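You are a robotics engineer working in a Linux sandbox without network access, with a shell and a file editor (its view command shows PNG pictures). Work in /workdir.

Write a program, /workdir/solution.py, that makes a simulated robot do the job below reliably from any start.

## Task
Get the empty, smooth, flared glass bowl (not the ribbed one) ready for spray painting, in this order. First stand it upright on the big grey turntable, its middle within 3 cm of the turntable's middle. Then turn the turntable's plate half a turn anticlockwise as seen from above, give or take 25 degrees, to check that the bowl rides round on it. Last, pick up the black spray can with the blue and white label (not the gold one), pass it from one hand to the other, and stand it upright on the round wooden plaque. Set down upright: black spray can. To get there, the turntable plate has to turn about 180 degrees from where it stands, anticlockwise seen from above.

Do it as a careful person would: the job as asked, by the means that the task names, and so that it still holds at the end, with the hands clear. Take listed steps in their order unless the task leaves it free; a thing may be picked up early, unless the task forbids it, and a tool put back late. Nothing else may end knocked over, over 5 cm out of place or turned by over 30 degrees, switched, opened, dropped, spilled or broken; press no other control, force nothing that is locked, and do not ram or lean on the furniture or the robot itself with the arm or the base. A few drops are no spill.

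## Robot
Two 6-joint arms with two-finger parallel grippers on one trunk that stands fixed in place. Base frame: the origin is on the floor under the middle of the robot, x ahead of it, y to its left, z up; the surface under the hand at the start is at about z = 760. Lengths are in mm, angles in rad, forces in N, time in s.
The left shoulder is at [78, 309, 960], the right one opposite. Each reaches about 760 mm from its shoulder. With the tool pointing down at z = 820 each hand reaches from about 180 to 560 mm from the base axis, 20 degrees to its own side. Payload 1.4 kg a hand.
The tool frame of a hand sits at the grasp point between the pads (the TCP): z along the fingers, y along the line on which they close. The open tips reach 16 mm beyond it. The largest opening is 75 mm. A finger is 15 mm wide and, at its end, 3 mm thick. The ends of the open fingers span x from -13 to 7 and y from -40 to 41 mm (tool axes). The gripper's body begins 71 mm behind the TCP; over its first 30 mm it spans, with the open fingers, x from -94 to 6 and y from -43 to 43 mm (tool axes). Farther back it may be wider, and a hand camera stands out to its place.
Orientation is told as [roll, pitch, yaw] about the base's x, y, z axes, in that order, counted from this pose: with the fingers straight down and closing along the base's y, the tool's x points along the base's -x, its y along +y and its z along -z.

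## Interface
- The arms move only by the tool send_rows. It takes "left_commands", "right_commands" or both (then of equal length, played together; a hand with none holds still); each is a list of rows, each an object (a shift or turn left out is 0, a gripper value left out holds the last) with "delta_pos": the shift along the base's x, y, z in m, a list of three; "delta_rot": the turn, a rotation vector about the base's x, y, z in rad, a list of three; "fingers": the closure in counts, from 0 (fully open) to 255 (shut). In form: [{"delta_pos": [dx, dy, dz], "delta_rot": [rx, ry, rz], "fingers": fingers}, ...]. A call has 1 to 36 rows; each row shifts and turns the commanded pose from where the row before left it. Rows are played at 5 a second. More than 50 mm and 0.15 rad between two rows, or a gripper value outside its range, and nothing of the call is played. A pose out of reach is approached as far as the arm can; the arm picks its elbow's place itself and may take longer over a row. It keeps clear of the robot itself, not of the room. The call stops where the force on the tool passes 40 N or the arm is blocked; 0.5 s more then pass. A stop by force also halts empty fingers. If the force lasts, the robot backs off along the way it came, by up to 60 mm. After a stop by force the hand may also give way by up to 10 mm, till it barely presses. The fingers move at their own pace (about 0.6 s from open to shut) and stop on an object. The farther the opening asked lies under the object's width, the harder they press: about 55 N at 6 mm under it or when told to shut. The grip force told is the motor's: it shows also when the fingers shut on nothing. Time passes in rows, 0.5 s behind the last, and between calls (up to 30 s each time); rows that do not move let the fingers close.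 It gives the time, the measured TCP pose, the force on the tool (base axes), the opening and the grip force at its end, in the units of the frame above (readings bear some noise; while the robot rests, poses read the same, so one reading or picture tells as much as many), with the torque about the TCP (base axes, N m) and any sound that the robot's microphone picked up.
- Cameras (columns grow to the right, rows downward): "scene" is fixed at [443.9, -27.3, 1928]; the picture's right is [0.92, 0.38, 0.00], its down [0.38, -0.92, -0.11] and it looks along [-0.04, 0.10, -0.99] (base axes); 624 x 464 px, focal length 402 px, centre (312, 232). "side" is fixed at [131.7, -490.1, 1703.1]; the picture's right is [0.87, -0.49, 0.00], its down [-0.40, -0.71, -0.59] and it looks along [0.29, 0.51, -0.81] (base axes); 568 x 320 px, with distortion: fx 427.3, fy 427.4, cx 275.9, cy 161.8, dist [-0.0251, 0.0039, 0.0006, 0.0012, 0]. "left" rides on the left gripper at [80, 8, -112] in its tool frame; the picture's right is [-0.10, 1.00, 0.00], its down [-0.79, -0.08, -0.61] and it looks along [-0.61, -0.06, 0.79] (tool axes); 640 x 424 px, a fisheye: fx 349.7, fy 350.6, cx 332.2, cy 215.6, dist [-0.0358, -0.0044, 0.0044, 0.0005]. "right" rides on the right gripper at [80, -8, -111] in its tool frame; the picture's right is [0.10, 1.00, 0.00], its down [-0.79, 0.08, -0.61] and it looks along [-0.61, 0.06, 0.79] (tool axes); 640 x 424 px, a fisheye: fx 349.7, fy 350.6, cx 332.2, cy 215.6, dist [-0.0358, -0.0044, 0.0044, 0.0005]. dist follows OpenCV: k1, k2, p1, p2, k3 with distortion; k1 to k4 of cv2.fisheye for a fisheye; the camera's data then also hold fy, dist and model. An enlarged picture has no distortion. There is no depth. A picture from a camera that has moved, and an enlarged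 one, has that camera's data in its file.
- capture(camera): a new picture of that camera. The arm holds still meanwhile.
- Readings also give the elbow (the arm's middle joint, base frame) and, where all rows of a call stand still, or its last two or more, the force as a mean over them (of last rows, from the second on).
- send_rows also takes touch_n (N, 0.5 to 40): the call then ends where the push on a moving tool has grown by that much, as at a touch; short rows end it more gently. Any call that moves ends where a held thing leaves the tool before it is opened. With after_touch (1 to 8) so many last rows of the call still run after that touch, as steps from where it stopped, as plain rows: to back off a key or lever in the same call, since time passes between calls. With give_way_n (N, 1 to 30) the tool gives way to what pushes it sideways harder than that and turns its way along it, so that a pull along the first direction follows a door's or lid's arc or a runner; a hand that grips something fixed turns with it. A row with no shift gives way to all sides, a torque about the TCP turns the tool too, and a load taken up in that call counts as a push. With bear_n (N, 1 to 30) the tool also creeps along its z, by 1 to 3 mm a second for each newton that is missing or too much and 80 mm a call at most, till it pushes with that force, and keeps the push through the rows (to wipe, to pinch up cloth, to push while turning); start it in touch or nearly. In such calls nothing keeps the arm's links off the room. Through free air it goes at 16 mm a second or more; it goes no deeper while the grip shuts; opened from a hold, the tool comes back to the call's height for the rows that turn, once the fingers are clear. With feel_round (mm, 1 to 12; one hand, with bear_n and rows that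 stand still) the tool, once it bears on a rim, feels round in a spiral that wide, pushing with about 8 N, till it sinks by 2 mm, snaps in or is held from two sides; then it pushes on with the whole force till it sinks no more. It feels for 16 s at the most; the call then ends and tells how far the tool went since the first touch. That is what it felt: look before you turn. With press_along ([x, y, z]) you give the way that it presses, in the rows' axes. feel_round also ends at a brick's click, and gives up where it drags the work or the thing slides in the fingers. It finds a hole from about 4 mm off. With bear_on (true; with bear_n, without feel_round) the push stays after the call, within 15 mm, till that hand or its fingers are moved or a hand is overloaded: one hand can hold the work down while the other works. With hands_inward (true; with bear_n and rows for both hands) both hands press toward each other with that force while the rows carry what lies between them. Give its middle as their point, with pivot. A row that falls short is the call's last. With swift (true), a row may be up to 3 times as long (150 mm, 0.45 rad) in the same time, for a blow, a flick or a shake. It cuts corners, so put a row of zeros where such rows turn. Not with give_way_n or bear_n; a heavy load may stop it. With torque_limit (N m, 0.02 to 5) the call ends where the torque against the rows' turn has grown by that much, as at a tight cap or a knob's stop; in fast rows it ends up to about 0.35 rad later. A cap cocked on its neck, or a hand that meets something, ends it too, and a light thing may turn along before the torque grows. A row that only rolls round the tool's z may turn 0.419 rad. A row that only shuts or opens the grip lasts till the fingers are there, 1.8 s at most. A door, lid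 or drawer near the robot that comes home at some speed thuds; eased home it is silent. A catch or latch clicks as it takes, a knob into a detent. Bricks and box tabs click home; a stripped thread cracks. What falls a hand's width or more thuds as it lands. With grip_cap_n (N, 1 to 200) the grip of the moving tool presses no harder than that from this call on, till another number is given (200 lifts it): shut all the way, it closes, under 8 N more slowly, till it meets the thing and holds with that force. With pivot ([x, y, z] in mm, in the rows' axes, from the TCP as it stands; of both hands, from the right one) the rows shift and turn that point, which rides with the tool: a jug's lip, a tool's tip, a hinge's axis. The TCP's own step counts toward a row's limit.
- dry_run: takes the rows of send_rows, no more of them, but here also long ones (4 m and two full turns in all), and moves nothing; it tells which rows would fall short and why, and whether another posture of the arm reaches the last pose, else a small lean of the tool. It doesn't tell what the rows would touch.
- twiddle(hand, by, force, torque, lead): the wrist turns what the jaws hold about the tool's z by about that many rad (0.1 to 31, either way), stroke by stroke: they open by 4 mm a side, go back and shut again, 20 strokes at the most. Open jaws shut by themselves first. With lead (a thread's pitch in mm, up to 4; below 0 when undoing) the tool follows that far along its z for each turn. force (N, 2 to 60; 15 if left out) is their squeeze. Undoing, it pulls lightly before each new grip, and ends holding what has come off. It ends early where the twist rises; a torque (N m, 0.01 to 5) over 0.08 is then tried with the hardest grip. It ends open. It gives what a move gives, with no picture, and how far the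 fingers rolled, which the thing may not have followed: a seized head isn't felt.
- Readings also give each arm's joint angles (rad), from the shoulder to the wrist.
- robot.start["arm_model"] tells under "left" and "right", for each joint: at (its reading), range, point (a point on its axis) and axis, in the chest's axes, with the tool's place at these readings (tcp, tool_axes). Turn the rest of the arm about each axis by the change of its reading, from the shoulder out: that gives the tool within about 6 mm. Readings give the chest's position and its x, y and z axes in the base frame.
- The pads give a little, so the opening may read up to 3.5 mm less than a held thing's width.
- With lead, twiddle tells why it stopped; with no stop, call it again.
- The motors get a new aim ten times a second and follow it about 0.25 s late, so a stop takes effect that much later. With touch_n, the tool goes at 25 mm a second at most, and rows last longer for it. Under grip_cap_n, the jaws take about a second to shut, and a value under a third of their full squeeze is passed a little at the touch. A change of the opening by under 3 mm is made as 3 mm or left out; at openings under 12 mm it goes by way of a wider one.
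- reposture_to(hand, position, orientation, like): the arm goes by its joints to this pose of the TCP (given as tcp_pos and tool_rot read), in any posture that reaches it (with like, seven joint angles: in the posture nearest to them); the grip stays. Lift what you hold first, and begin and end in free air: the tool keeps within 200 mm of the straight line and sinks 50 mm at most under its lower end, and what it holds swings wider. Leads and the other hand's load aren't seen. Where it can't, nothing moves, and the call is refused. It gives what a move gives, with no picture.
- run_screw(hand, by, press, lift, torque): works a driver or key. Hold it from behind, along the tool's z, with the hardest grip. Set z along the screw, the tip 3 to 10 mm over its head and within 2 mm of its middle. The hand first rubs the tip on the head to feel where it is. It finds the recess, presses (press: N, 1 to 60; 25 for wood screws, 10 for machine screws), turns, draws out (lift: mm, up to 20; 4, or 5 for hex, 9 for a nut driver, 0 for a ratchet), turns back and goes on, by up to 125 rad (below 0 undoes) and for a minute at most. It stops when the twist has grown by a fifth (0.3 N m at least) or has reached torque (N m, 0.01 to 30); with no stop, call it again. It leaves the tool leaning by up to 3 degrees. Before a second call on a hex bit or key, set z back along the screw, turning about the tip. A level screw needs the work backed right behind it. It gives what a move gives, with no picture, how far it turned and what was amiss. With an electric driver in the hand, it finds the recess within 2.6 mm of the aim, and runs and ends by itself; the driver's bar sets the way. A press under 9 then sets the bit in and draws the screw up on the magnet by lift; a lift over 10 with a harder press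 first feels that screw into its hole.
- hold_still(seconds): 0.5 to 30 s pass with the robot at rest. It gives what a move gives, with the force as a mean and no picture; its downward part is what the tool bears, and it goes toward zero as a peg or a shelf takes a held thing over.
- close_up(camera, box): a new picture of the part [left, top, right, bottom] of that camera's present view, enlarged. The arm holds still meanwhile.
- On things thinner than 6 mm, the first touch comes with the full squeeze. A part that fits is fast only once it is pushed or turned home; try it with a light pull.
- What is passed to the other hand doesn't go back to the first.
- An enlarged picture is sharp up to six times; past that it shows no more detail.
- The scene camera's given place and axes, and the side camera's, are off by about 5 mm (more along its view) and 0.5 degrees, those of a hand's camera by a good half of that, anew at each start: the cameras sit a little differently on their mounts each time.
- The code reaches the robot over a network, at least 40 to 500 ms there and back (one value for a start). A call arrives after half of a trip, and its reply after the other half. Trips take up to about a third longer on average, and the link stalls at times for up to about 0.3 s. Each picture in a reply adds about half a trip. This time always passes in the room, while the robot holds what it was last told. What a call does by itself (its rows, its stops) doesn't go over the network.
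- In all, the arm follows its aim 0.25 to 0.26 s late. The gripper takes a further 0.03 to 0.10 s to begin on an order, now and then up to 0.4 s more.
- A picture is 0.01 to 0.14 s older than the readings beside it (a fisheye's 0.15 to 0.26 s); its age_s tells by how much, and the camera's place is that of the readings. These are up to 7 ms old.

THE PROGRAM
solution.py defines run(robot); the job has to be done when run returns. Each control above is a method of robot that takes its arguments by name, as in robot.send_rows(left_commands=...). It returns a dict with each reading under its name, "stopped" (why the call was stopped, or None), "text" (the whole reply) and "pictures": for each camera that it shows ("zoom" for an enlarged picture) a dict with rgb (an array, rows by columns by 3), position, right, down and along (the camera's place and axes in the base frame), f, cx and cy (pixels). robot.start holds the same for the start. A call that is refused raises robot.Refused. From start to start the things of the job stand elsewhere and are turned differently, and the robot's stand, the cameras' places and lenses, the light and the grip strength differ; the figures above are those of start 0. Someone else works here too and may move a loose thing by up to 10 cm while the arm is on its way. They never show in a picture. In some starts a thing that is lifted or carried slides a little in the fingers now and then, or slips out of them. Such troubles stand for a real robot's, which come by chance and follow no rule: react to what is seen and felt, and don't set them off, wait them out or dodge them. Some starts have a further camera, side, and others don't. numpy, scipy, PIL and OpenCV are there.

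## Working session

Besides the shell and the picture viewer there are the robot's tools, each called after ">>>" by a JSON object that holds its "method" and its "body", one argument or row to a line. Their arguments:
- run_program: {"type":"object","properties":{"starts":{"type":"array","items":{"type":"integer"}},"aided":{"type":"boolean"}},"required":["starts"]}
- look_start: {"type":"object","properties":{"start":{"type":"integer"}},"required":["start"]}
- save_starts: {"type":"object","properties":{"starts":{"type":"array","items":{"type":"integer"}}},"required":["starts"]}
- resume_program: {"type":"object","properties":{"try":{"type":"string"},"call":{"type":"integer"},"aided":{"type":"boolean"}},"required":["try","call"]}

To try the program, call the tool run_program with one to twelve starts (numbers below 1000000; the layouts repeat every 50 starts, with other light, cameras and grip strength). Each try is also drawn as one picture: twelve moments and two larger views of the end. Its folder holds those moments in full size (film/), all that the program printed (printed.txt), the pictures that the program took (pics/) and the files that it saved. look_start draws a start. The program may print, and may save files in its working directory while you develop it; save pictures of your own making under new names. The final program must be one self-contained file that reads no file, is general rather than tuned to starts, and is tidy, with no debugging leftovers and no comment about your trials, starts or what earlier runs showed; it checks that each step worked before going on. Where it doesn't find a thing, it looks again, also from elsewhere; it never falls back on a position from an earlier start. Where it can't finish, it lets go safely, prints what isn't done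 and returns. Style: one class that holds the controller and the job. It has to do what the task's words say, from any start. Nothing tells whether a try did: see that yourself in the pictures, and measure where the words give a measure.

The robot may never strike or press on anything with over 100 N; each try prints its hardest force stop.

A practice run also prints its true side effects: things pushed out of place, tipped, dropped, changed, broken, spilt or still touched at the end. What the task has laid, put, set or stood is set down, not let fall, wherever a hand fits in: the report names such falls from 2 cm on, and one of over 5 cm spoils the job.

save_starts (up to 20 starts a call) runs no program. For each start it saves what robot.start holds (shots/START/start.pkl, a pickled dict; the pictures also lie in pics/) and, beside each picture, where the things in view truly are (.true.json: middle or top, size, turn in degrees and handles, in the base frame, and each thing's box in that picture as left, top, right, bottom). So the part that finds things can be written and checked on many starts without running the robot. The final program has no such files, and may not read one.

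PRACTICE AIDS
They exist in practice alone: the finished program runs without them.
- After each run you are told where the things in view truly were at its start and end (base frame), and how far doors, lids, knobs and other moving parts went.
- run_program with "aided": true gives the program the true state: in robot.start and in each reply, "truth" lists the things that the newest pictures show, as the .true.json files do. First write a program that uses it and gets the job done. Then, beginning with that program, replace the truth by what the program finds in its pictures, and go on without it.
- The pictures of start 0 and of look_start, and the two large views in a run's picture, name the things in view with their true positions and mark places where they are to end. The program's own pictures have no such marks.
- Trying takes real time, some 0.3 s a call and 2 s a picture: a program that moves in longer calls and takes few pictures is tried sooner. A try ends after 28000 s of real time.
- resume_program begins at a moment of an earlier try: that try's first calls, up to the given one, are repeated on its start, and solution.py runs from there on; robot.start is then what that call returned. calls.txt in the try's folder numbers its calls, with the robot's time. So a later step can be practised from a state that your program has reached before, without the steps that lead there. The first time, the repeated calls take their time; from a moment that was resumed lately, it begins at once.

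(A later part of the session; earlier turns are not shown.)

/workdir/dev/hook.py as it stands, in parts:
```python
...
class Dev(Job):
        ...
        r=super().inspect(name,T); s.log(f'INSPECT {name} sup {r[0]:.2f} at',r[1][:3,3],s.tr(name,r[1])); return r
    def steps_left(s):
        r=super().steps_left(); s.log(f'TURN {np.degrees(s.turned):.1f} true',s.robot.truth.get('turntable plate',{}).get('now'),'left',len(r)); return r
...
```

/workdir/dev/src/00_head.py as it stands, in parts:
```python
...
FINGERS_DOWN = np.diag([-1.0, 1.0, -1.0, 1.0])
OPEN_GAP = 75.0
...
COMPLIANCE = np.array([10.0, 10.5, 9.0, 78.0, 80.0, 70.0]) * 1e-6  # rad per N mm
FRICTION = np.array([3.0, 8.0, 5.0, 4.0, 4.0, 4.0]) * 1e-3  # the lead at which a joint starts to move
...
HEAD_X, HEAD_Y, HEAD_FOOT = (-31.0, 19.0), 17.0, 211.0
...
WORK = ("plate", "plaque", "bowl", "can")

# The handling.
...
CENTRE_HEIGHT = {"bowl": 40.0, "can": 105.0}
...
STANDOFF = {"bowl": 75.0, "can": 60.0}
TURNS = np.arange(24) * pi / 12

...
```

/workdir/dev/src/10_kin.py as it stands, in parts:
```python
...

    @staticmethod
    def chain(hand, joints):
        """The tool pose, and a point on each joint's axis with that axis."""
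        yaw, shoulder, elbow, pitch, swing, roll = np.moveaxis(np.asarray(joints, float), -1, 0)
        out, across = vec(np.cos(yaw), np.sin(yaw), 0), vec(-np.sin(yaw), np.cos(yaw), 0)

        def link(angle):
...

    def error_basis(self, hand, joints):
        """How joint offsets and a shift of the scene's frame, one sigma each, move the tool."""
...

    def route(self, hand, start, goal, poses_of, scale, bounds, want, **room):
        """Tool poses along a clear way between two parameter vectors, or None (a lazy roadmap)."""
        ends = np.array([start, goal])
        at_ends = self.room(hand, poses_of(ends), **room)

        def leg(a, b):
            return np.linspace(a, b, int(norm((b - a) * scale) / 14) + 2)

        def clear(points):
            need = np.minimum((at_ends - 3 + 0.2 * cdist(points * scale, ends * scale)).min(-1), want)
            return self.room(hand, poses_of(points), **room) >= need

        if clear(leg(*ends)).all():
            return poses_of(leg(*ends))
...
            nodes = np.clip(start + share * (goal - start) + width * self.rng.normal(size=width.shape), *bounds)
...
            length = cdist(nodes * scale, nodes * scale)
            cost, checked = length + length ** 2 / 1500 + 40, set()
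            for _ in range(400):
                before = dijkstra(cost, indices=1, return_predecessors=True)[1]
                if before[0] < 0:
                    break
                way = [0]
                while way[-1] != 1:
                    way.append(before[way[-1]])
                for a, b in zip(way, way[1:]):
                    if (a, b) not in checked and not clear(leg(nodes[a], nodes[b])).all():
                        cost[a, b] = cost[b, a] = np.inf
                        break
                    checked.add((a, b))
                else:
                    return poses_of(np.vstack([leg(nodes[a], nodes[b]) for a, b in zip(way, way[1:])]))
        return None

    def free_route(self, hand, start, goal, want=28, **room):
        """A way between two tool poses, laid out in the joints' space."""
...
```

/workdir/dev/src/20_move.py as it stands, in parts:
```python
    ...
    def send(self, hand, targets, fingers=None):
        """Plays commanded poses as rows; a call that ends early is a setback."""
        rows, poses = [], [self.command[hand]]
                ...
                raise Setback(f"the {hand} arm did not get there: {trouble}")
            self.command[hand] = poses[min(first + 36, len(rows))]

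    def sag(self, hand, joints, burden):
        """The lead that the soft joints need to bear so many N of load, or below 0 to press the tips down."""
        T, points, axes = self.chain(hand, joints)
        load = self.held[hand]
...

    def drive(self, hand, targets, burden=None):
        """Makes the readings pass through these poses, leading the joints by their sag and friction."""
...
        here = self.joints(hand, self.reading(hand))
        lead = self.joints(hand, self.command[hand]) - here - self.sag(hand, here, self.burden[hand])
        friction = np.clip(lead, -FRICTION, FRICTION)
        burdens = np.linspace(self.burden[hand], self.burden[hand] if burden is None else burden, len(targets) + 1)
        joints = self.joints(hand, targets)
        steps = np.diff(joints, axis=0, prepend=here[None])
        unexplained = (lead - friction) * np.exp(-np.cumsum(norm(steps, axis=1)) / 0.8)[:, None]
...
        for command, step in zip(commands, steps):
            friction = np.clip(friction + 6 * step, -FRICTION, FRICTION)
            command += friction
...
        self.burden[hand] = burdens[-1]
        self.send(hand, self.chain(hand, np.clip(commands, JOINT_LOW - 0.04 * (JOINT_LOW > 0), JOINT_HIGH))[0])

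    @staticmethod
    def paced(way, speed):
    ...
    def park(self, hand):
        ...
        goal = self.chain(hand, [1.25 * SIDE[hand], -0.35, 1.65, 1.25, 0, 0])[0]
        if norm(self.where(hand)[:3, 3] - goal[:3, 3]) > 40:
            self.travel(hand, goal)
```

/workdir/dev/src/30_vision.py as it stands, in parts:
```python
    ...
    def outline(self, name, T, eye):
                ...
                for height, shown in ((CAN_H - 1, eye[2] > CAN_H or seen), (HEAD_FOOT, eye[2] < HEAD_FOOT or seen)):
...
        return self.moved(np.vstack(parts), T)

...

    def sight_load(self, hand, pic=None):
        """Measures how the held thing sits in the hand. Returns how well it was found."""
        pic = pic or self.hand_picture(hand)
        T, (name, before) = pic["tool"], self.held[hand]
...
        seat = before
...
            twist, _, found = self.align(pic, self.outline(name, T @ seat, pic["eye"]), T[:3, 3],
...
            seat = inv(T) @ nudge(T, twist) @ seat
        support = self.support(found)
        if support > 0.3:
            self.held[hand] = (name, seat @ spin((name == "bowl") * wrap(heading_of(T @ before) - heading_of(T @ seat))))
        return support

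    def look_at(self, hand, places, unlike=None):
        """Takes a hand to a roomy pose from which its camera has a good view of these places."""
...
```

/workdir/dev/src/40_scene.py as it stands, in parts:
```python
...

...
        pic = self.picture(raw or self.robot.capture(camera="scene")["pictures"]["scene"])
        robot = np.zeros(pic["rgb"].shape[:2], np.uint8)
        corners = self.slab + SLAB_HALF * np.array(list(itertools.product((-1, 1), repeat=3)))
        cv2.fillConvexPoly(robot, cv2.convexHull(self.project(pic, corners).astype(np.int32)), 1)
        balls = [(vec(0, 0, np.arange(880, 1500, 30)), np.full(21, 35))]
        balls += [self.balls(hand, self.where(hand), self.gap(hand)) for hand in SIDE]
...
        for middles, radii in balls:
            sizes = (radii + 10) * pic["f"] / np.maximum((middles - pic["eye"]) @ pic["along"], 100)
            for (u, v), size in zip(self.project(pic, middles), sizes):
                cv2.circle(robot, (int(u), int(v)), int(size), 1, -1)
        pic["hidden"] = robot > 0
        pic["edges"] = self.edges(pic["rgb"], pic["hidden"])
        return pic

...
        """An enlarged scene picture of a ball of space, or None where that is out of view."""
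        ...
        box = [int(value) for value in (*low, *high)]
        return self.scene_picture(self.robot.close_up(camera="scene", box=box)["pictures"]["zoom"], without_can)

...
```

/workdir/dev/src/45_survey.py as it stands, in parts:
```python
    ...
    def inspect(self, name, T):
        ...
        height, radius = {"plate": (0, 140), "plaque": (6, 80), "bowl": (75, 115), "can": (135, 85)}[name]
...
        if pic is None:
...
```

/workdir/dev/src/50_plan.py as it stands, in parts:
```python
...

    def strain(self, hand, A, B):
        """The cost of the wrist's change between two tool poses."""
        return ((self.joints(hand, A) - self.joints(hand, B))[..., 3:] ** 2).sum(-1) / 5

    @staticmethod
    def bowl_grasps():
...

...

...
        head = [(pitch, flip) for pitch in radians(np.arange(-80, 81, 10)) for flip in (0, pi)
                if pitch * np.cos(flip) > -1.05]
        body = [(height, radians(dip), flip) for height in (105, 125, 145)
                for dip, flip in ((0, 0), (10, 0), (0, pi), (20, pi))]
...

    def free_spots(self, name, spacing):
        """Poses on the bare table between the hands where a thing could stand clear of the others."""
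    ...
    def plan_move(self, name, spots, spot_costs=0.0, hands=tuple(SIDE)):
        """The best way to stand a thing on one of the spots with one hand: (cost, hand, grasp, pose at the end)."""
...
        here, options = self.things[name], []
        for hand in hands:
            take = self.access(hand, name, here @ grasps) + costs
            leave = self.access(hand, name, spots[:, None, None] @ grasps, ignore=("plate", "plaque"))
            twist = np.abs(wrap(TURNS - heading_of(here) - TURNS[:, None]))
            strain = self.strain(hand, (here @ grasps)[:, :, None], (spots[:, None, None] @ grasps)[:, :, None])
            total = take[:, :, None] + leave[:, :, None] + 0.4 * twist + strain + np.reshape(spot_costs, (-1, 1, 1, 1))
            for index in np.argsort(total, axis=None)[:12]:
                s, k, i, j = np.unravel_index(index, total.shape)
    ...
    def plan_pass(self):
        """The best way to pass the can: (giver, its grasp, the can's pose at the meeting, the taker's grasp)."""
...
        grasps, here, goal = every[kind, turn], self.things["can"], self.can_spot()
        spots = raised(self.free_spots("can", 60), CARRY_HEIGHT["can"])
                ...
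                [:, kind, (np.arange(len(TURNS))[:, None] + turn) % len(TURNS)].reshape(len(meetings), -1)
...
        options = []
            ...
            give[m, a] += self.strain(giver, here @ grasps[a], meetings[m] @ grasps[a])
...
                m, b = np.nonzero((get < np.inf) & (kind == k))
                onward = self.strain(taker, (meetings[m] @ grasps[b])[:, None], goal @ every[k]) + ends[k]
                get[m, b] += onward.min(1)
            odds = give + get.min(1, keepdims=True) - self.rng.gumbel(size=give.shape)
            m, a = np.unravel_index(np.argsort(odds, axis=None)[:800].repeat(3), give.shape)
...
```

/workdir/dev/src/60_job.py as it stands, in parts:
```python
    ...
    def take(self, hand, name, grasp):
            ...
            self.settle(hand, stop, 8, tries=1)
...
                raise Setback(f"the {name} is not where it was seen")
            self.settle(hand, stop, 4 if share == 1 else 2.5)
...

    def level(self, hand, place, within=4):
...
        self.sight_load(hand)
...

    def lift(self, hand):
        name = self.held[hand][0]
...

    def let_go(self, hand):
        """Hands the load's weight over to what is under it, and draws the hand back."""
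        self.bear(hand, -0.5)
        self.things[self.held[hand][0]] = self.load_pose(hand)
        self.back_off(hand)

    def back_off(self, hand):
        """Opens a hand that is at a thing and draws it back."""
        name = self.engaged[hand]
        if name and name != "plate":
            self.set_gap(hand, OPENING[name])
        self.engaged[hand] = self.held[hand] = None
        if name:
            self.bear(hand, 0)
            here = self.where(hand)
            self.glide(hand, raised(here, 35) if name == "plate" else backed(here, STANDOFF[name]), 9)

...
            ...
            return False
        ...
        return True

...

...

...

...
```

```bash
cd /workdir/dev; cat > ed.py <<'EOF'
def sub(f,a,b):
    f='/workdir/dev/src/'+f
    s=open(f).read(); assert s.count(a)==1,(f,a,s.count(a)); open(f,'w').write(s.replace(a,b))
def method(f,name,new):
    """replace a whole method (with its decorator) by new text"""
    import re
    f='/workdir/dev/src/'+f; s=open(f).read()
    m=re.search(r'(    @staticmethod\n)?    def '+name+r'\(.*?\n(?=\n    (def|@|#)|\n\ndef |\n*\Z)',s,re.S); assert m,(f,name)
    open(f,'w').write(s[:m.start()]+new.lstrip('\n')+s[m.end():])
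EOF
grep -n "WEIGHT = \|rounds\|def upright" src/00_head.py; grep -c "def landing" src/50_plan.py
python3 - <<'EOF'
from ed import *
sub('00_head.py','WEIGHT = {"bowl": 4.5, "can": 5.5}','WEIGHT = {"bowl": 4.7, "can": 5.5}')
sub('00_head.py','''OPEN_GAP = 75.0
''','''OPEN_GAP = 75.0
LARGE_LEAD = 0.115  # a call counts as blocked if it ends with the tool turned much more than this from its command
''')
sub('00_head.py','''WORK = (''','''TRIGGER = np.array([(-30, 0, 204, 9), (-35, 0, 192, 9), (-39, 0, 182, 8)], float)
WORK = (''')
method('20_move.py','drive','''
    def drive(self, hand, targets, burden=None):
        """Makes the readings pass through these poses, leading the joints by their sag and friction."""
        while len(targets) > 34:
            self.drive(hand, targets[:30])
            targets = targets[30:]
        here = self.joints(hand, self.reading(hand))
        lead = self.joints(hand, self.command[hand]) - here - self.sag(hand, here, self.burden[hand])
        friction = np.clip(lead, -FRICTION, FRICTION)
        burdens = np.linspace(self.burden[hand], self.burden[hand] if burden is None else burden, len(targets) + 1)
        joints = self.joints(hand, targets)
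        steps = np.diff(joints, axis=0, prepend=here[None])
        unexplained = (lead - friction) * np.exp(-np.cumsum(norm(steps, axis=1)) / 0.8)[:, None]
        sags = self.sag(hand, joints, burdens[1:])
        commands = joints + sags + unexplained
        for command, step in zip(commands, steps):
            friction = np.clip(friction + 6 * step, -FRICTION, FRICTION)
            command += friction
        if norm(between(targets[-1], self.chain(hand, commands[-1])[0])[3:]) > LARGE_LEAD:
            resting_on_friction = commands[-1] - friction - 0.6 * FRICTION * np.sign(sags[-1])
            commands = np.vstack([commands, commands[-1], resting_on_friction])
        self.burden[hand] = burdens[-1]
        self.send(hand, self.chain(hand, np.clip(commands, JOINT_LOW - 0.04 * (JOINT_LOW > 0), JOINT_HIGH))[0])
''')
# roadmap: second try with more nodes
method('10_kin.py','route','''
    def route(self, hand, start, goal, poses_of, scale, bounds, want, **room):
        """Tool poses along a clear way between two parameter vectors, or None (a lazy roadmap)."""
        ends = np.array([start, goal])
        at_ends = self.room(hand, poses_of(ends), **room)

        def leg(a, b):
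            return np.linspace(a, b, int(norm((b - a) * scale) / 14) + 2)

        def clear(points):
            need = np.minimum((at_ends - 3 + 0.2 * cdist(points * scale, ends * scale)).min(-1), want)
            return self.room(hand, poses_of(points), **room) >= need

        if clear(leg(*ends)).all():
            return poses_of(leg(*ends))
        for want in (want, 0.6 * want):
            width = self.rng.choice([15, 30, 70, 140, 250], (900, 1)) / scale
            share = np.clip(self.rng.uniform(-0.4, 1.4, (900, 1)), 0, 1)
            nodes = np.clip(start + share * (goal - start) + width * self.rng.normal(size=width.shape), *bounds)
            nodes = np.vstack([ends, nodes[clear(nodes)][:240]])
            length = cdist(nodes * scale, nodes * scale)
            cost, checked = length + length ** 2 / 1500 + 40, set()
            for _ in range(400):
                before = dijkstra(cost, indices=1, return_predecessors=True)[1]
                if before[0] < 0:
                    break
                way = [0]
                while way[-1] != 1:
                    way.append(before[way[-1]])
                for a, b in zip(way, way[1:]):
                    if (a, b) not in checked and not clear(leg(nodes[a], nodes[b])).all():
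                        cost[a, b] = cost[b, a] = np.inf
                        break
                    checked.add((a, b))
                else:
                    return poses_of(np.vstack([leg(nodes[a], nodes[b]) for a, b in zip(way, way[1:])]))
        return None
''')
# head hidden behind the shoulder
sub('30_vision.py','''                    if shown:
                        parts.append(self.polyline([a + height * UP, b + height * UP], 3))
''','''                    edge = self.polyline([a + height * UP, b + height * UP], 3)
                    passing = norm(np.cross(unit(edge[:, :3] - eye), view), axis=-1)
                    parts.append(edge[shown & ((passing > CAN_R) | (eye[2] > CAN_SHOULDER))])
''')
method('30_vision.py','sight_load','''
    def sight_load(self, hand, pic=None):
        """Measures how the held thing sits in the hand. Returns how well it was found."""
        pic = pic or self.hand_picture(hand)
        T, (name, before) = pic["tool"], self.held[hand]
        axes = np.kron(np.eye(2), T[:3, :3])
        play = [7, 2.5, 7, 0.04, 0.08, 0.04] if name == "can" else [6, 5, 6, 0.09, 0.09, 0.09]
        seat = before
        for spread in (play, [2.0] * 3 + [0.02] * 3):
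            twist, _, found = self.align(pic, self.outline(name, T @ seat, pic["eye"]), T[:3, 3],
                                         axes @ np.diag(spread) ** 2 @ axes.T)
            seat = inv(T) @ nudge(T, twist) @ seat
        support = self.support(found)
        if support > 0.3:
            self.held[hand] = (name, seat @ spin((name == "bowl") * wrap(heading_of(T @ before) - heading_of(T @ seat))))
        return support
''')
method('40_scene.py','scene_picture','''
    def scene_picture(self, raw=None, without_can=False):
        """A picture of the scene camera, whole or enlarged, with the robot and perhaps the can masked."""
        pic = self.picture(raw or self.robot.capture(camera="scene")["pictures"]["scene"])
        robot = np.zeros(pic["rgb"].shape[:2], np.uint8)
        corners = self.slab + SLAB_HALF * np.array(list(itertools.product((-1, 1), repeat=3)))
        cv2.fillConvexPoly(robot, cv2.convexHull(self.project(pic, corners).astype(np.int32)), 1)
        balls = [(vec(0, 0, np.arange(880, 1500, 30)), np.full(21, 35))]
        balls += [self.balls(hand, self.where(hand), self.gap(hand)) for hand in SIDE]
        if without_can and "can" in self.things:
            holders = [hand for hand, load in self.held.items() if load and load[0] == "can"]
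            can = self.load_pose(holders[0]) if holders else self.things["can"]
            balls.append((carry(can, vec(0, 0, np.arange(0, 201, 20))), np.full(11, CAN_R - 5)))
        for middles, radii in balls:
            sizes = (radii + 10) * pic["f"] / np.maximum((middles - pic["eye"]) @ pic["along"], 100)
            for (u, v), size in zip(self.project(pic, middles), sizes):
                cv2.circle(robot, (int(u), int(v)), int(size), 1, -1)
        pic["hidden"] = robot > 0
        pic["edges"] = self.edges(pic["rgb"], pic["hidden"])
        return pic
''')
sub('40_scene.py','def close_up(self, middle, radius):','def close_up(self, middle, radius, without_can=False):')
sub('40_scene.py','''["pictures"]["zoom"])''','''["pictures"]["zoom"], without_can)''')
sub('45_survey.py','''pic = self.close_up(T[:3, 3] + height * UP, radius)''','''pic = self.close_up(T[:3, 3] + height * UP, radius, name != "can")''')
method('50_plan.py','can_grasps','''
    def can_grasps(self):
        """Grasps of the can (kinds by turns about its axis), their costs, and which kinds are by the head.

        The head is taken by its flat sides and the body from any side that stays clear of the trigger."""
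        head = [(pitch, flip) for pitch in radians(np.arange(-80, 81, 10)) for flip in (0, pi)
                if pitch * np.cos(flip) > -1.05]
        body = [(height, radians(dip), flip) for height in (105, 125, 145)
                for dip, flip in ((0, 0), (10, 0), (0, pi), (20, pi))]
        kinds = [tool((0, 0, 219), 0, pitch, flip) @ pose((3, 0, 0)) for pitch, flip in head]
        kinds += [tool((7, 0, height), 0, pi / 2 - dip, flip) for height, dip, flip in body]
        costs = [pitch ** 2 / 2 for pitch, _ in head] + [abs(height - 130) / 30 + 1.5 * (flip == 0) for height, _, flip in body]
        grasps, by_head = spin(TURNS) @ np.array(kinds)[:, None], np.arange(len(kinds)) < len(head)
        top = np.vstack([TRIGGER, vec([-22, -6, 10], 0, 218, 20)])
        balls = self.gripper_balls(2 * CAN_R)
        room = (norm(carry(grasps, balls[:, :3])[..., None, :] - top[:, :3], axis=-1) - top[:, 3] - balls[:, 3:]).min((2, 3))
        fitting = np.where(by_head[:, None], np.where(TURNS == 0, 0, np.inf), self.worry(room - 4))
        return grasps, np.array(costs)[:, None] + fitting, by_head
''')
method('50_plan.py','bowl_grasps','''
    @staticmethod
    def bowl_grasps():
        """Pinches of the bowl's wall under its rim (the camera to either side, by turns about its axis)."""
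        return spin(TURNS) @ tool((-79, 0, 81), 0, BOWL_LEAN, np.array([[-pi / 2], [pi / 2]])) @ pose((8, 0, 0))
''')
sub('50_plan.py','''        if name == "bowl":
            kinds, costs, fixed = self.bowl_grasps(), np.zeros(2), np.zeros(2, bool)
        else:
            kinds, costs, fixed = self.can_grasps()
''','''        grasps, costs = (self.bowl_grasps(), 0.0) if name == "bowl" else self.can_grasps()[:2]
''')
sub('50_plan.py','''            grasps = spin(TURNS)[None] @ kinds[:, None]
            take = self.access(hand, name, here @ grasps) + costs[:, None]
            take[fixed, 1:] = np.inf
''','''            take = self.access(hand, name, here @ grasps) + costs
''')
sub('50_plan.py','''        kinds, costs, by_head = self.can_grasps()
        turns = [range(1 if head else len(TURNS)) for head in by_head]
        kind, turn = np.array([(k, t) for k in range(len(kinds)) for t in turns[k]]).T
        every = spin(TURNS)[None] @ kinds[:, None]
''','''        every, costs, by_head = self.can_grasps()
        kind, turn = np.nonzero(costs < np.inf)
''')
sub('50_plan.py','+ costs[kind] for hand in SIDE}','+ costs[kind, turn] for hand in SIDE}')
sub('50_plan.py','for k in range(len(kinds)):','for k in range(len(every)):')
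sub('60_job.py','''spots, grasps = self.free_spots("bowl", 30), spin(TURNS)[:, None] @ self.bowl_grasps()''','''spots, grasps = self.free_spots("bowl", 30), self.bowl_grasps()''')
sub('60_job.py','''            if self.sight(hand, name) < 0.4:
                raise Setback(f"the {name} is not''','''            if self.sight(hand, name) < 0.4 and share:
                raise Setback(f"the {name} is not''')
method('60_job.py','level','''
    def level(self, hand, place, within=4):
        """Measures how the load sits, and brings it upright to a place, turned a little if the arm needs that."""
        self.sight_load(hand)
        load, turns = self.held[hand], np.linspace(-0.3, 0.3, 7)
        goals = upright(place, self.load_pose(hand)) @ spin(turns) @ inv(load[1])
        room = self.room(hand, goals, self.gap(hand), load, ("table", *WORK))
        self.settle(hand, goals[np.argmax(np.minimum(room, 8) - 20 * np.abs(turns))], within)
''')
method('60_job.py','deliver','''
    def has_moved(self, name):
        """Looks whether a thing has been moved, and notes where to. One that is hidden counts as unmoved."""
        T = self.locate(self.scene_picture(without_can=True), name)
        if T is None or not 6 < norm(T[:2, 3] - self.things[name][:2, 3]) < 130:
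            return False
        self.things[name] = T
        return True

    def deliver(self, hand, under):
        """Stands the load on the plate or the plaque, following this if it is moved meanwhile."""
        self.has_moved(under)
        for _ in range(4):
            place = self.things[under] if under == "plate" else self.can_spot()
            spot = self.landing(hand, self.held[hand], self.where(hand), place)
            if spot is None:
                break
            self.bring(hand, spot)
            if self.sight(hand, under) > 0.45 or not self.has_moved(under):
                return self.set_down(hand, spot[:3, 3])
        raise Setback(f"the {hand} hand cannot bring the {self.held[hand][0]} to the {under}")
''')
sub('60_job.py','''        around = [self.things[name][:3, 3]] if name in self.things else []
''','''        around = [self.things[name][:3, 3]] if name in self.things else []
        if T is None and name == "plaque" and "can" in self.things and norm(self.things["can"][:3, 3] - around) < 50:
            T = self.things[name]
''')
EOF
python3 build.py hook.py; (python3 t17b.py $(seq 0 2 39) > ../tmp/a.txt 2>&1 & python3 t17b.py $(seq 1 2 39) > ../tmp/b.txt 2>&1; wait); sort -n ../tmp/a.txt ../tmp/b.txt | cut -d'|' -f2 | cut -c1-70 | paste - -
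```

```text
42:WEIGHT = {"bowl": 4.5, "can": 5.5}
119:def upright(place, T):
145:        self.rounds = 12
1
1431 lines
 can left 3.5 h218 tilt30 camdn -> h125 tilt70 camup at [350.  80.] 1.	 can left 5.0 h125 tilt70 camup -> h217 tilt40 camdn at [350. -40.] 1.
 can left 5.1 h125 tilt70 camup -> h216 tilt60 camdn at [290. 200.] 1.	 can left 3.1 h217 tilt40 camdn -> h145 tilt70 camup at [350. -40.] 1.
 can right 5.7 h218 tilt30 camdn -> h125 tilt90 camdn at [ 350. -160.]	 can left 6.8 h217 tilt40 camdn -> h145 tilt70 camup at [290.  80.] 1.
 can right 3.1 h216 tilt60 camdn -> h125 tilt70 camup at [350. 200.] 1	 can left 3.6 h218 tilt30 camdn -> h125 tilt70 camup at [290.  80.] 1.
 can left 6.2 h125 tilt70 camup -> h216 tilt60 camdn at [350. 200.] 1.	 can left 6.9 h218 tilt20 camdn -> h125 tilt70 camup at [410. 140.] 1.
 can right 4.2 h216 tilt60 camdn -> h125 tilt70 camup at [410.  20.] 1	 can right 4.2 h216 tilt60 camdn -> h125 tilt70 camup at [350. 140.] 1
 can right 4.0 h221 tilt40 camup -> h125 tilt70 camup at [ 350. -100.]	 can left 7.3 h217 tilt50 camdn -> h125 tilt90 camdn at [290. 140.] 1.
 can right 3.4 h217 tilt40 camdn -> h125 tilt70 camup at [290.  20.] 1	 can left 3.7 h218 tilt30 camdn -> h125 tilt70 camup at [290.  20.] 1.
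 can left 3.4 h217 tilt40 camdn -> h125 tilt70 camup at [470.  20.] 1.	 can left 3.1 h217 tilt40 camdn -> h145 tilt70 camup at [350.  80.] 1.
 can left 4.1 h217 tilt40 camdn -> h125 tilt70 camup at [350.  80.] 1.	 can left 5.0 h216 tilt60 camdn -> h125 tilt70 camup at [350.  80.] 1.
 can left 3.7 h218 tilt30 camdn -> h125 tilt70 camup at [350.  80.] 1.	 can left 10.2 h216 tilt60 camdn -> h145 tilt70 camup at [ 350. -160.]
 can left 5.1 h125 tilt70 camup -> h217 tilt50 camdn at [290. 200.] 1.	 can left 3.5 h217 tilt40 camdn -> h125 tilt70 camup at [350.  80.] 1.
 can right 4.3 h216 tilt70 camdn -> h125 tilt70 camup at [470. 140.] 1	 can left 4.2 h216 tilt60 camdn -> h125 tilt70 camup at [350. -40.] 1.
 can left 3.1 h217 tilt40 camdn -> h145 tilt70 camup at [350.  80.] 1.	 can left 5.3 h125 tilt70 camup -> h216 tilt70 camdn at [290. 200.] 1.
 can left 4.0 h218 tilt30 camdn -> h125 tilt70 camup at [290.  20.] 1.	 can right 3.2 h216 tilt60 camdn -> h125 tilt70 camup at [290. 200.] 1
 can left 6.9 h218 tilt20 camdn -> h125 tilt70 camup at [350.  80.] 1.	 can left 5.1 h125 tilt70 camup -> h217 tilt40 camdn at [470. -40.] 1.
 can left 4.4 h218 tilt30 camdn -> h125 tilt70 camup at [290.  80.] 1.	 can right 4.9 h216 tilt60 camdn -> h125 tilt70 camup at [350. 140.] 1
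 can left 4.7 h221 tilt40 camup -> h125 tilt70 camup at [290.  20.] 1.	 can left 5.7 h125 tilt70 camup -> h216 tilt60 camdn at [350.  80.] 1.
 can left 7.8 h218 tilt30 camdn -> h125 tilt70 camup at [290. -40.] 1.	 can left 5.4 h125 tilt70 camup -> h216 tilt60 camdn at [410.  20.] 1.
 can left 9.1 h216 tilt80 camdn -> h145 tilt70 camup at [ 350. -160.] 	 can right 18.6 h125 tilt90 camdn -> h218 tilt30 camdn at [410. 140.] 
```

```bash
cd /workdir/dev; cat > t22.py <<'EOF'
from t17 import *
for s in (39,38,21,36,13,4,12):
    j=setup(s); j.things['bowl']=j.things['plate'].copy()
    every,costs,by_head=j.can_grasps(); here=j.things['can']; goal=j.can_spot()
    o=f"{s} can {here[:2,3]} yaw {np.degrees(heading_of(here)):.0f} plaque {j.things['plaque'][:2,3]} plate {j.things['plate'][:2,3]}"
    for h in SIDE:
        a=(j.access(h,'can',here@every)+costs).min(1); b=(j.access(h,'can',goal@every,ignore=('plaque',))+costs.min(1)[:,None]).min(1)
        o+=f' | {h[0]} take head {a[by_head].min():.1f} body {a[~by_head].min():.1f} put head {b[by_head].min():.1f} body {b[~by_head].min():.1f}'
    print(o)
print(np.round(costs[~by_head][:,::2],1).astype(str)[[3,7,11,8,9]])
EOF
python3 t22.py
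```

```text
39 can [565. 241.] yaw 113 plaque [386. -21.] plate [ 556. -262.] | l take head 0.6 body 3.6 put head 0.2 body 3.1 | r take head inf body 9.6 put head 0.1 body 1.3
38 can [759. 299.] yaw -23 plaque [376. -13.] plate [ 556. -191.] | l take head 1.6 body 8.2 put head 0.2 body 2.2 | r take head inf body inf put head 0.1 body 1.8
21 can [392. 199.] yaw 159 plaque [324.  53.] plate [ 578. -142.] | l take head 0.1 body 1.0 put head 0.1 body 1.0 | r take head inf body 3.8 put head 0.1 body 4.3
36 can [515. 226.] yaw 156 plaque [408.  33.] plate [ 556. -191.] | l take head 0.2 body 3.7 put head 0.1 body 1.1 | r take head inf body 3.9 put head 0.2 body 3.2
13 can [646. 177.] yaw -20 plaque [472. 188.] plate [ 556. -191.] | l take head 0.6 body 8.5 put head 0.1 body 1.2 | r take head inf body 14.8 put head 0.8 body 3.2
4 can [313. -96.] yaw 40 plaque [ 173. -243.] plate [ 344. -544.] | l take head inf body 1.4 put head 0.4 body 3.2 | r take head 0.1 body 1.5 put head 1.5 body inf
12 can [412.   1.] yaw -78 plaque [ 250. -211.] plate [ 273. -474.] | l take head 0.2 body 1.1 put head 0.4 body 1.1 | r take head 0.3 body 2.0 put head 0.2 body inf
[['4.3' '3.2' '1.7' '1.2' '1.4' '1.7' '1.9' '1.7' '1.4' '1.2' '1.7' '3.2']
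 ['1.9' '1.4' '0.9' '0.6' '0.5' '0.7' '0.7' '0.7' '0.5' '0.6' '0.9' '1.4']
 ['4.8' '3.5' '4.5' '3.0' '1.6' '1.0' '0.7' '1.0' '1.6' '3.0' '4.5' '3.5']
 ['7.9' '8.8' 'inf' 'inf' '5.0' '3.5' '3.1' '3.5' '5.0' 'inf' 'inf' '8.8']
 ['inf' 'inf' 'inf' 'inf' '5.8' '5.3' '5.5' '5.3' '5.8' 'inf' 'inf' 'inf']]
```

```bash
cd /workdir/dev; cat > t23.py <<'EOF'
from t17 import *
for s in (39,38,21):
  for seed in (0,1,2):
    j=setup(s); j.things['bowl']=j.things['plate'].copy(); j.rng=np.random.default_rng(seed)
    j.overview=j.picture(j.robot.start['pictures']['scene']); j.overview['rgb']=np.full_like(j.overview['rgb'],200)
    cw,ld=j.carry_way,j.landing; log=[]
    def c(*a): r=cw(*a); log.append(a[0][0]+('+' if r is not None else '-')); return r
    j.carry_way=c; t0=time.time()
    h,a,m,b=j.plan_pass(); print(s,h,f'{j.plan_cost:.1f}',desc(a),desc(b),m[:2,3],' '.join(log),f'{time.time()-t0:.1f}s room',j.between_hands(h,(m@a)[None],(m@b)[None]),j.access(h,'can',(m@a)[None],False,('arm',)),j.access(OTHER[h],'can',(m@b)[None],False,('arm',)),len(j.free_spots('can',60)))
EOF
python3 t23.py
```

```text
39 right 18.5 h125 tilt90 camdn h217 tilt40 camdn [470. 140.] l+ r- l+ r- l+ r- l+ r- l+ r- l+ r- l+ r- l+ r- r+ l+ 42.1s room [9.] [0.] [0.] 66
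39 right 18.5 h125 tilt90 camdn h217 tilt40 camdn [470. 140.] l+ r- l+ r- l+ r- l+ r- l+ r- l+ r- l+ r- l+ r- r+ l+ 41.3s room [9.] [0.] [0.] 66
39 right 18.6 h125 tilt90 camdn h217 tilt40 camdn [470. 200.] l+ r- l+ r- l+ r- l+ r- l+ r- l+ r- l+ r- l+ r- r+ l+ 38.8s room [9.] [0.] [0.] 66
38 left 9.1 h216 tilt80 camdn h145 tilt70 camup [ 290. -160.] l+ r+ 1.3s room [47.] [0.] [1.] 63
38 left 9.1 h216 tilt80 camdn h145 tilt70 camup [ 290. -160.] l+ r+ 1.3s room [47.] [0.] [1.] 63
38 left 9.1 h216 tilt80 camdn h145 tilt70 camup [ 290. -160.] l+ r+ 1.3s room [47.] [0.] [1.] 63
21 left 10.3 h217 tilt50 camdn h145 tilt70 camup [ 290. -100.] l+ r+ 1.3s room [38.] [0.] [1.] 54
21 left 10.3 h217 tilt50 camdn h145 tilt70 camup [ 350. -100.] l- l- l- l+ r+ 16.7s room [38.] [0.] [1.] 54
21 left 10.2 h217 tilt50 camdn h145 tilt70 camup [ 350. -160.] l- l- l- l+ r+ 15.9s room [38.] [0.] [1.] 54
```

```bash
cd /workdir/dev; python3 - <<'EOF'
from ed import *
method('50_plan.py','strain','''
    def strain(self, hand, A, B):
        """The cost of the wrist's change from tool poses A to B, and of passing the joints' ends on the way."""
        midway = nudge(A, np.multiply.outer([0.3, 0.5, 0.7], between(A, B)))
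        beyond = np.clip(-self.leeway(hand, midway).min(0) / 8, 0, 12)
        return ((self.joints(hand, A) - self.joints(hand, B))[..., 3:] ** 2).sum(-1) / 8 + beyond
''')
sub('50_plan.py','''                onward = self.strain(taker, (meetings[m] @ grasps[b])[:, None], goal @ every[k]) + ends[k]
                get[m, b] += onward.min(1)
''','''                good = np.argsort(ends[k])[:8]
                onward = self.strain(taker, (meetings[m] @ grasps[b])[:, None], goal @ every[k, good]) + ends[k, good]
                get[m, b] += onward.min(1)
''')
sub('50_plan.py','''            strain = self.strain(hand, (here @ grasps)[:, :, None], (spots[:, None, None] @ grasps)[:, :, None])
            total = take[:, :, None] + leave[:, :, None] + 0.4 * twist + strain + np.reshape(spot_costs, (-1, 1, 1, 1))
''','''            total = take[:, :, None] + leave[:, :, None] + 0.4 * twist + np.reshape(spot_costs, (-1, 1, 1, 1))
            s, k, i, j = np.nonzero(total < np.inf)
            total[s, k, i, j] += self.strain(hand, here @ grasps[k, i], spots[s] @ grasps[k, j])
''')
EOF
python3 - <<'EOF'
import numpy as np, scipy
from scipy.spatial.transform import Rotation
print(scipy.__version__, np.__version__)
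try: print(Rotation.from_rotvec(np.zeros((0,3))).as_matrix().shape, Rotation.from_matrix(np.zeros((0,3,3))).as_rotvec().shape)
except Exception as e: print('ERR',e)
EOF
(python3 t17b.py $(seq 0 2 39) > ../tmp/a.txt 2>&1 & python3 t17b.py $(seq 1 2 39) > ../tmp/b.txt 2>&1; wait); sort -n ../tmp/a.txt ../tmp/b.txt | sed 's/tilt//g; s/cam//g; s/bowl//; s/can//' | paste - -
```

```text
1.16.1 2.3.5
(0, 3, 3) (0, 3)
0  0.6 right 0.2s |  left 3.6 h217 40 dn -> h125 70 up at [350.  80.] 2.6s	1  0.4 right 0.1s |  left 4.9 h125 70 up -> h217 50 dn at [290. 200.] 2.6s
2  0.2 right 0.1s |  left 5.0 h125 70 up -> h216 60 dn at [290. 200.] 1.8s	3  0.2 right 0.1s |  left 3.0 h217 40 dn -> h145 70 up at [350. -40.] 2.1s
4  0.2 right 0.1s |  right 5.5 h217 40 dn -> h125 90 dn at [ 290. -100.] 2.2s	5  0.6 right 0.7s |  left 6.7 h217 40 dn -> h145 70 up at [290.  80.] 2.5s
6  inf None 0.0s |  right 3.2 h216 60 dn -> h125 70 up at [350. 140.] 2.3s	7  0.1 right 0.1s |  left 3.6 h218 30 dn -> h125 70 up at [290.  80.] 2.1s
8  0.1 right 0.1s |  left 6.2 h125 70 up -> h216 60 dn at [350. 200.] 2.2s	9  0.1 right 0.4s |  left 6.4 h218 20 dn -> h125 70 up at [350.  80.] 2.1s
10  1.4 right 0.1s |  right 4.2 h216 60 dn -> h125 70 up at [410.  20.] 2.3s	11  0.1 right 0.1s |  right 4.2 h216 60 dn -> h125 70 up at [350. 140.] 2.1s
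12  0.6 right 0.7s |  right 4.0 h221 40 up -> h125 70 up at [ 350. -100.] 3.2s	13  1.1 right 0.1s |  left 7.3 h217 50 dn -> h125 90 dn at [290. 140.] 2.4s
14  0.1 right 0.1s |  right 3.3 h217 40 dn -> h125 70 up at [290.  20.] 2.2s	15  0.1 right 1.0s |  left 3.7 h218 30 dn -> h125 70 up at [290.  20.] 2.2s
16  4.6 right 0.1s |  left 3.4 h217 40 dn -> h125 70 up at [470.  20.] 2.9s	17  0.1 right 0.2s |  left 3.1 h217 40 dn -> h145 70 up at [350.  80.] 2.1s
18  0.2 right 0.1s |  left 4.1 h217 40 dn -> h125 70 up at [350.  80.] 2.3s	19  0.1 right 0.1s |  left 4.9 h216 60 dn -> h125 70 up at [470.  20.] 2.6s
20  0.1 right 0.7s |  left 3.7 h218 30 dn -> h125 70 up at [350.  80.] 2.3s	21  0.6 right 0.1s |  left 10.2 h217 50 dn -> h145 70 up at [ 290. -100.] 2.1s
22  0.1 right 1.2s |  left 5.1 h125 70 up -> h216 60 dn at [290. 200.] 2.0s	23  0.2 right 0.4s |  left 3.4 h217 40 dn -> h125 70 up at [350.  80.] 1.9s
24  0.5 right 0.4s |  right 4.2 h216 70 dn -> h125 70 up at [350. 260.] 2.3s	25  inf None 0.0s |  left 4.1 h216 60 dn -> h125 70 up at [350. -40.] 1.8s
26  0.7 right 0.1s |  left 3.1 h217 40 dn -> h145 70 up at [350.  80.] 2.4s	27  0.1 right 0.1s |  left 5.3 h125 70 up -> h216 70 dn at [290. 200.] 2.4s
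28  0.9 right 0.1s |  left 3.8 h218 30 dn -> h125 70 up at [290.  20.] 2.2s	29  0.2 right 0.1s |  right 3.2 h216 60 dn -> h125 70 up at [290. 200.] 1.9s
30  0.1 right 0.1s |  left 6.7 h125 70 up -> h216 60 dn at [290.  80.] 2.4s	31  0.1 right 0.4s |  left 5.0 h125 70 up -> h217 40 dn at [470. -40.] 2.3s
32  0.1 right 0.1s |  left 4.4 h218 30 dn -> h125 70 up at [290.  80.] 1.9s	33  0.9 left 0.1s |  right 4.8 h216 60 dn -> h125 70 up at [350. 140.] 2.3s
34  0.1 right 0.4s |  left 4.7 h221 40 up -> h125 70 up at [290.  20.] 2.3s	35  inf None 0.0s |  left 5.7 h125 70 up -> h216 60 dn at [350.  80.] 2.7s
36  0.3 right 0.7s |  left 7.8 h216 60 dn -> h125 70 up at [ 350. -100.] 2.4s	37  0.9 left 0.1s |  left 5.4 h125 70 up -> h216 60 dn at [470.  20.] 2.3s
38  0.1 right 0.7s |  left 9.4 h216 80 dn -> h145 70 up at [ 350. -160.] 2.4s	39  0.7 right 0.1s |  left 9.0 h216 60 dn -> h145 70 up at [290.  80.] 2.6s
```

```bash
cd /workdir/dev; python3 - <<'EOF'
from ed import *
sub('00_head.py','''        self.rounds = 12
''','')
sub('00_head.py','''TURNS = np''','''ROUNDS = 20
TURNS = np''')
sub('10_kin.py','''    def error_basis(''','''    def grips(self, hand):
        return self.now[hand + "_gripper_force"] > 5 and self.gap(hand) > 1

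    def error_basis(''')
sub('20_move.py','''        """Plays commanded poses as rows; a call that ends early is a setback."""''','''        """Plays commanded poses as rows; a call that ends early or a load that is lost is a setback."""''')
sub('20_move.py','''            self.command[hand] = poses[min(first + 36, len(rows))]
''','''            self.command[hand] = poses[min(first + 36, len(rows))]
            for holder, load in self.held.items():
                if load and not self.grips(holder):
                    raise Setback(f"the {load[0]} has slipped out of the {holder} hand")
''')
sub('20_move.py','''        if norm(self.where(hand)[:3, 3] - goal[:3, 3]) > 40:
''','''        if not self.things and self.where(hand)[2, 3] < TABLE + CAN_H + 60:
            self.rise(hand)
        if norm(self.where(hand)[:3, 3] - goal[:3, 3]) > 40:
''')
method('60_job.py','let_go','''
    def let_go(self, hand):
        """Hands the load's weight over to what is under it, and draws the hand back."""
        self.bear(hand, -0.5)
        self.disown(hand)
        self.back_off(hand)

    def disown(self, hand):
        """Notes that a hand's load now stands under where it was held."""
        name, T = self.held[hand][0], self.load_pose(hand)
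        self.things[name] = upright((*T[:2, 3], self.ground(T[:3, 3], name)), T)
        self.held[hand] = None
''')
method('60_job.py','back_off','''
    def back_off(self, hand):
        """Opens a hand that is at a thing and draws it back."""
        name, self.held[hand] = self.engaged[hand], None
        if name:
            if name != "plate":
                self.set_gap(hand, OPENING[name])
            self.bear(hand, 0)
            here, self.engaged[hand] = self.where(hand), None
            self.glide(hand, raised(here, 35) if name == "plate" else backed(here, STANDOFF[name]), 9)
''')
method('60_job.py','free_hand','''
    def put_aside(self, hand):
        """Stands a hand's load on a free spot of the table nearby, or else right where it is."""
        name = self.held[hand][0]
        self.bear(hand, WEIGHT[name])
        self.level(hand, self.load_pose(hand)[:3, 3])
        here, spots = self.load_pose(hand)[:3, 3], self.free_spots(name, 20)
        for place in spots[np.argsort(norm(spots[:, :3, 3] - here, axis=1))[:60:12]]:
            spot = self.landing(hand, self.held[hand], self.where(hand), place)
            if spot is not None:
                self.bring(hand, spot)
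                return self.set_down(hand, spot[:3, 3])
        self.set_down(hand, vec(*here[:2], self.ground(here, name)))

    def clear_hands(self):
        """Empties both hands without letting anything fall, and parks the arms."""
        for hand in SIDE:
            if self.held[hand] and not self.grips(hand):
                self.disown(hand)
                self.burden[hand] = 0.0
        if all(self.held.values()):
            self.bear(self.giver, WEIGHT["can"])
            self.back_off(OTHER[self.giver])
        for hand in sorted(SIDE, key=lambda hand: bool(self.held[hand])):
            if self.held[hand]:
                self.park(OTHER[hand])
                self.put_aside(hand)
            self.back_off(hand)
        for hand in SIDE:
            self.park(hand)
''')
method('60_job.py','survey','''
    def find_tick(self):
        """Finds the direction of the plate's tick with the scene camera, or else with a hand's."""
        plate = self.things["plate"]
        pic = self.close_up(plate[:3, 3], 130)
        tick = self.tick_angle(pic) if pic else None
        for hand, side in itertools.product(("right", "left"), (1, -1)):
            if tick is None:
                self.look_at(hand, plate[:3, 3] + side * self.ring(100, 0, 12)[:7, :3])
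                self.sight(hand, "plate")
                tick = self.tick_angle(self.hand_picture(hand))
                self.park(hand)
        if tick is None:
            raise Setback("the plate's tick does not show")
        return tick

    def survey(self):
        """Finds the job's things and how far the plate has turned."""
        self.overview = self.scene_picture()
        if not self.things:
            self.locate_slab(self.overview)
            for score, T in self.ring_places(self.overview, "ribbed")[:1]:
                if score > 0.68:
                    self.things["ribbed"] = T
        for name in WORK:
            self.find(name)
        tick = self.find_tick()
        if self.first_tick is None:
            self.first_tick = tick
        self.turned = wrap(tick - self.first_tick - 2) + 2
''')
sub('60_job.py','''    def find(self, name, pic=None):
        """Finds a thing with the scene camera, or else with the camera of a free hand."""
        T = self.locate(pic or self.scene_picture(), name)
''','''    def find(self, name):
        """Finds a thing with the scene camera, or else with a hand's. The can may cover the plaque."""
        T = self.locate(self.overview, name)
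''')
sub('60_job.py','if T is None and not self.engaged[hand]:','if T is None:')
sub('60_job.py','''        self.things[name] = T
        return T
''','''        self.things[name] = T
''')
method('60_job.py','run','''
    def run(self):
        """Looks, does the first step that is still due, and looks again, till all is done."""
        for hand in SIDE:
            self.fit_mount(hand, self.robot.start["pictures"][hand])
        for rounds_left in range(ROUNDS, 0, -1):
            try:
                self.clear_hands()
                self.survey()
                steps = self.steps_left()
                if not steps or rounds_left <= 3:
                    break
                for hand in SIDE:
                    if not self.sightings[hand]:
                        self.calibrate(hand)
                        self.park(hand)
                steps[0][1]()
            except Setback as setback:
                print(f"Setback: {setback}.")
        undone = "; ".join(text for text, _ in self.steps_left())
        print(f"Not done: {undone}." if undone else "Done.")
''')
EOF
sed -i 's/def steps_left(s):/def steps_left(s):/' hook.py; python3 build.py hook.py; python3 -m pyflakes ../solution.py 2>/dev/null | head; grep -n "gripper_force" ../runs/011_start0/log.txt | head -2; python3 - <<'EOF'
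import pickle,glob
for r in sorted(glob.glob('/workdir/runs/011_*')):
    D=pickle.load(open(r+'/dump.pkl','rb'))
    print(r[-8:],sorted({round(d[2][d[1]+'_gripper_force']) for d in D if d[5][d[1]]}),sorted({round(d[2][d[1]+'_gripper_force']) for d in D if not d[5][d[1]]}))
EOF
```

```text
1474 lines
1_start0 [55] [0, 42]
1_start1 [49, 50] [0, 38, 39]
1_start3 [53, 54] [0, 37]
1_start4 [51, 52, 53] [0, 40]
1_start5 [0, 60] [0]
1_start6 [53, 54] [0, 37]
1_start7 [56, 57, 58] [0, 43, 44]
1_start8 [50, 51, 52] [0, 36, 39]
```

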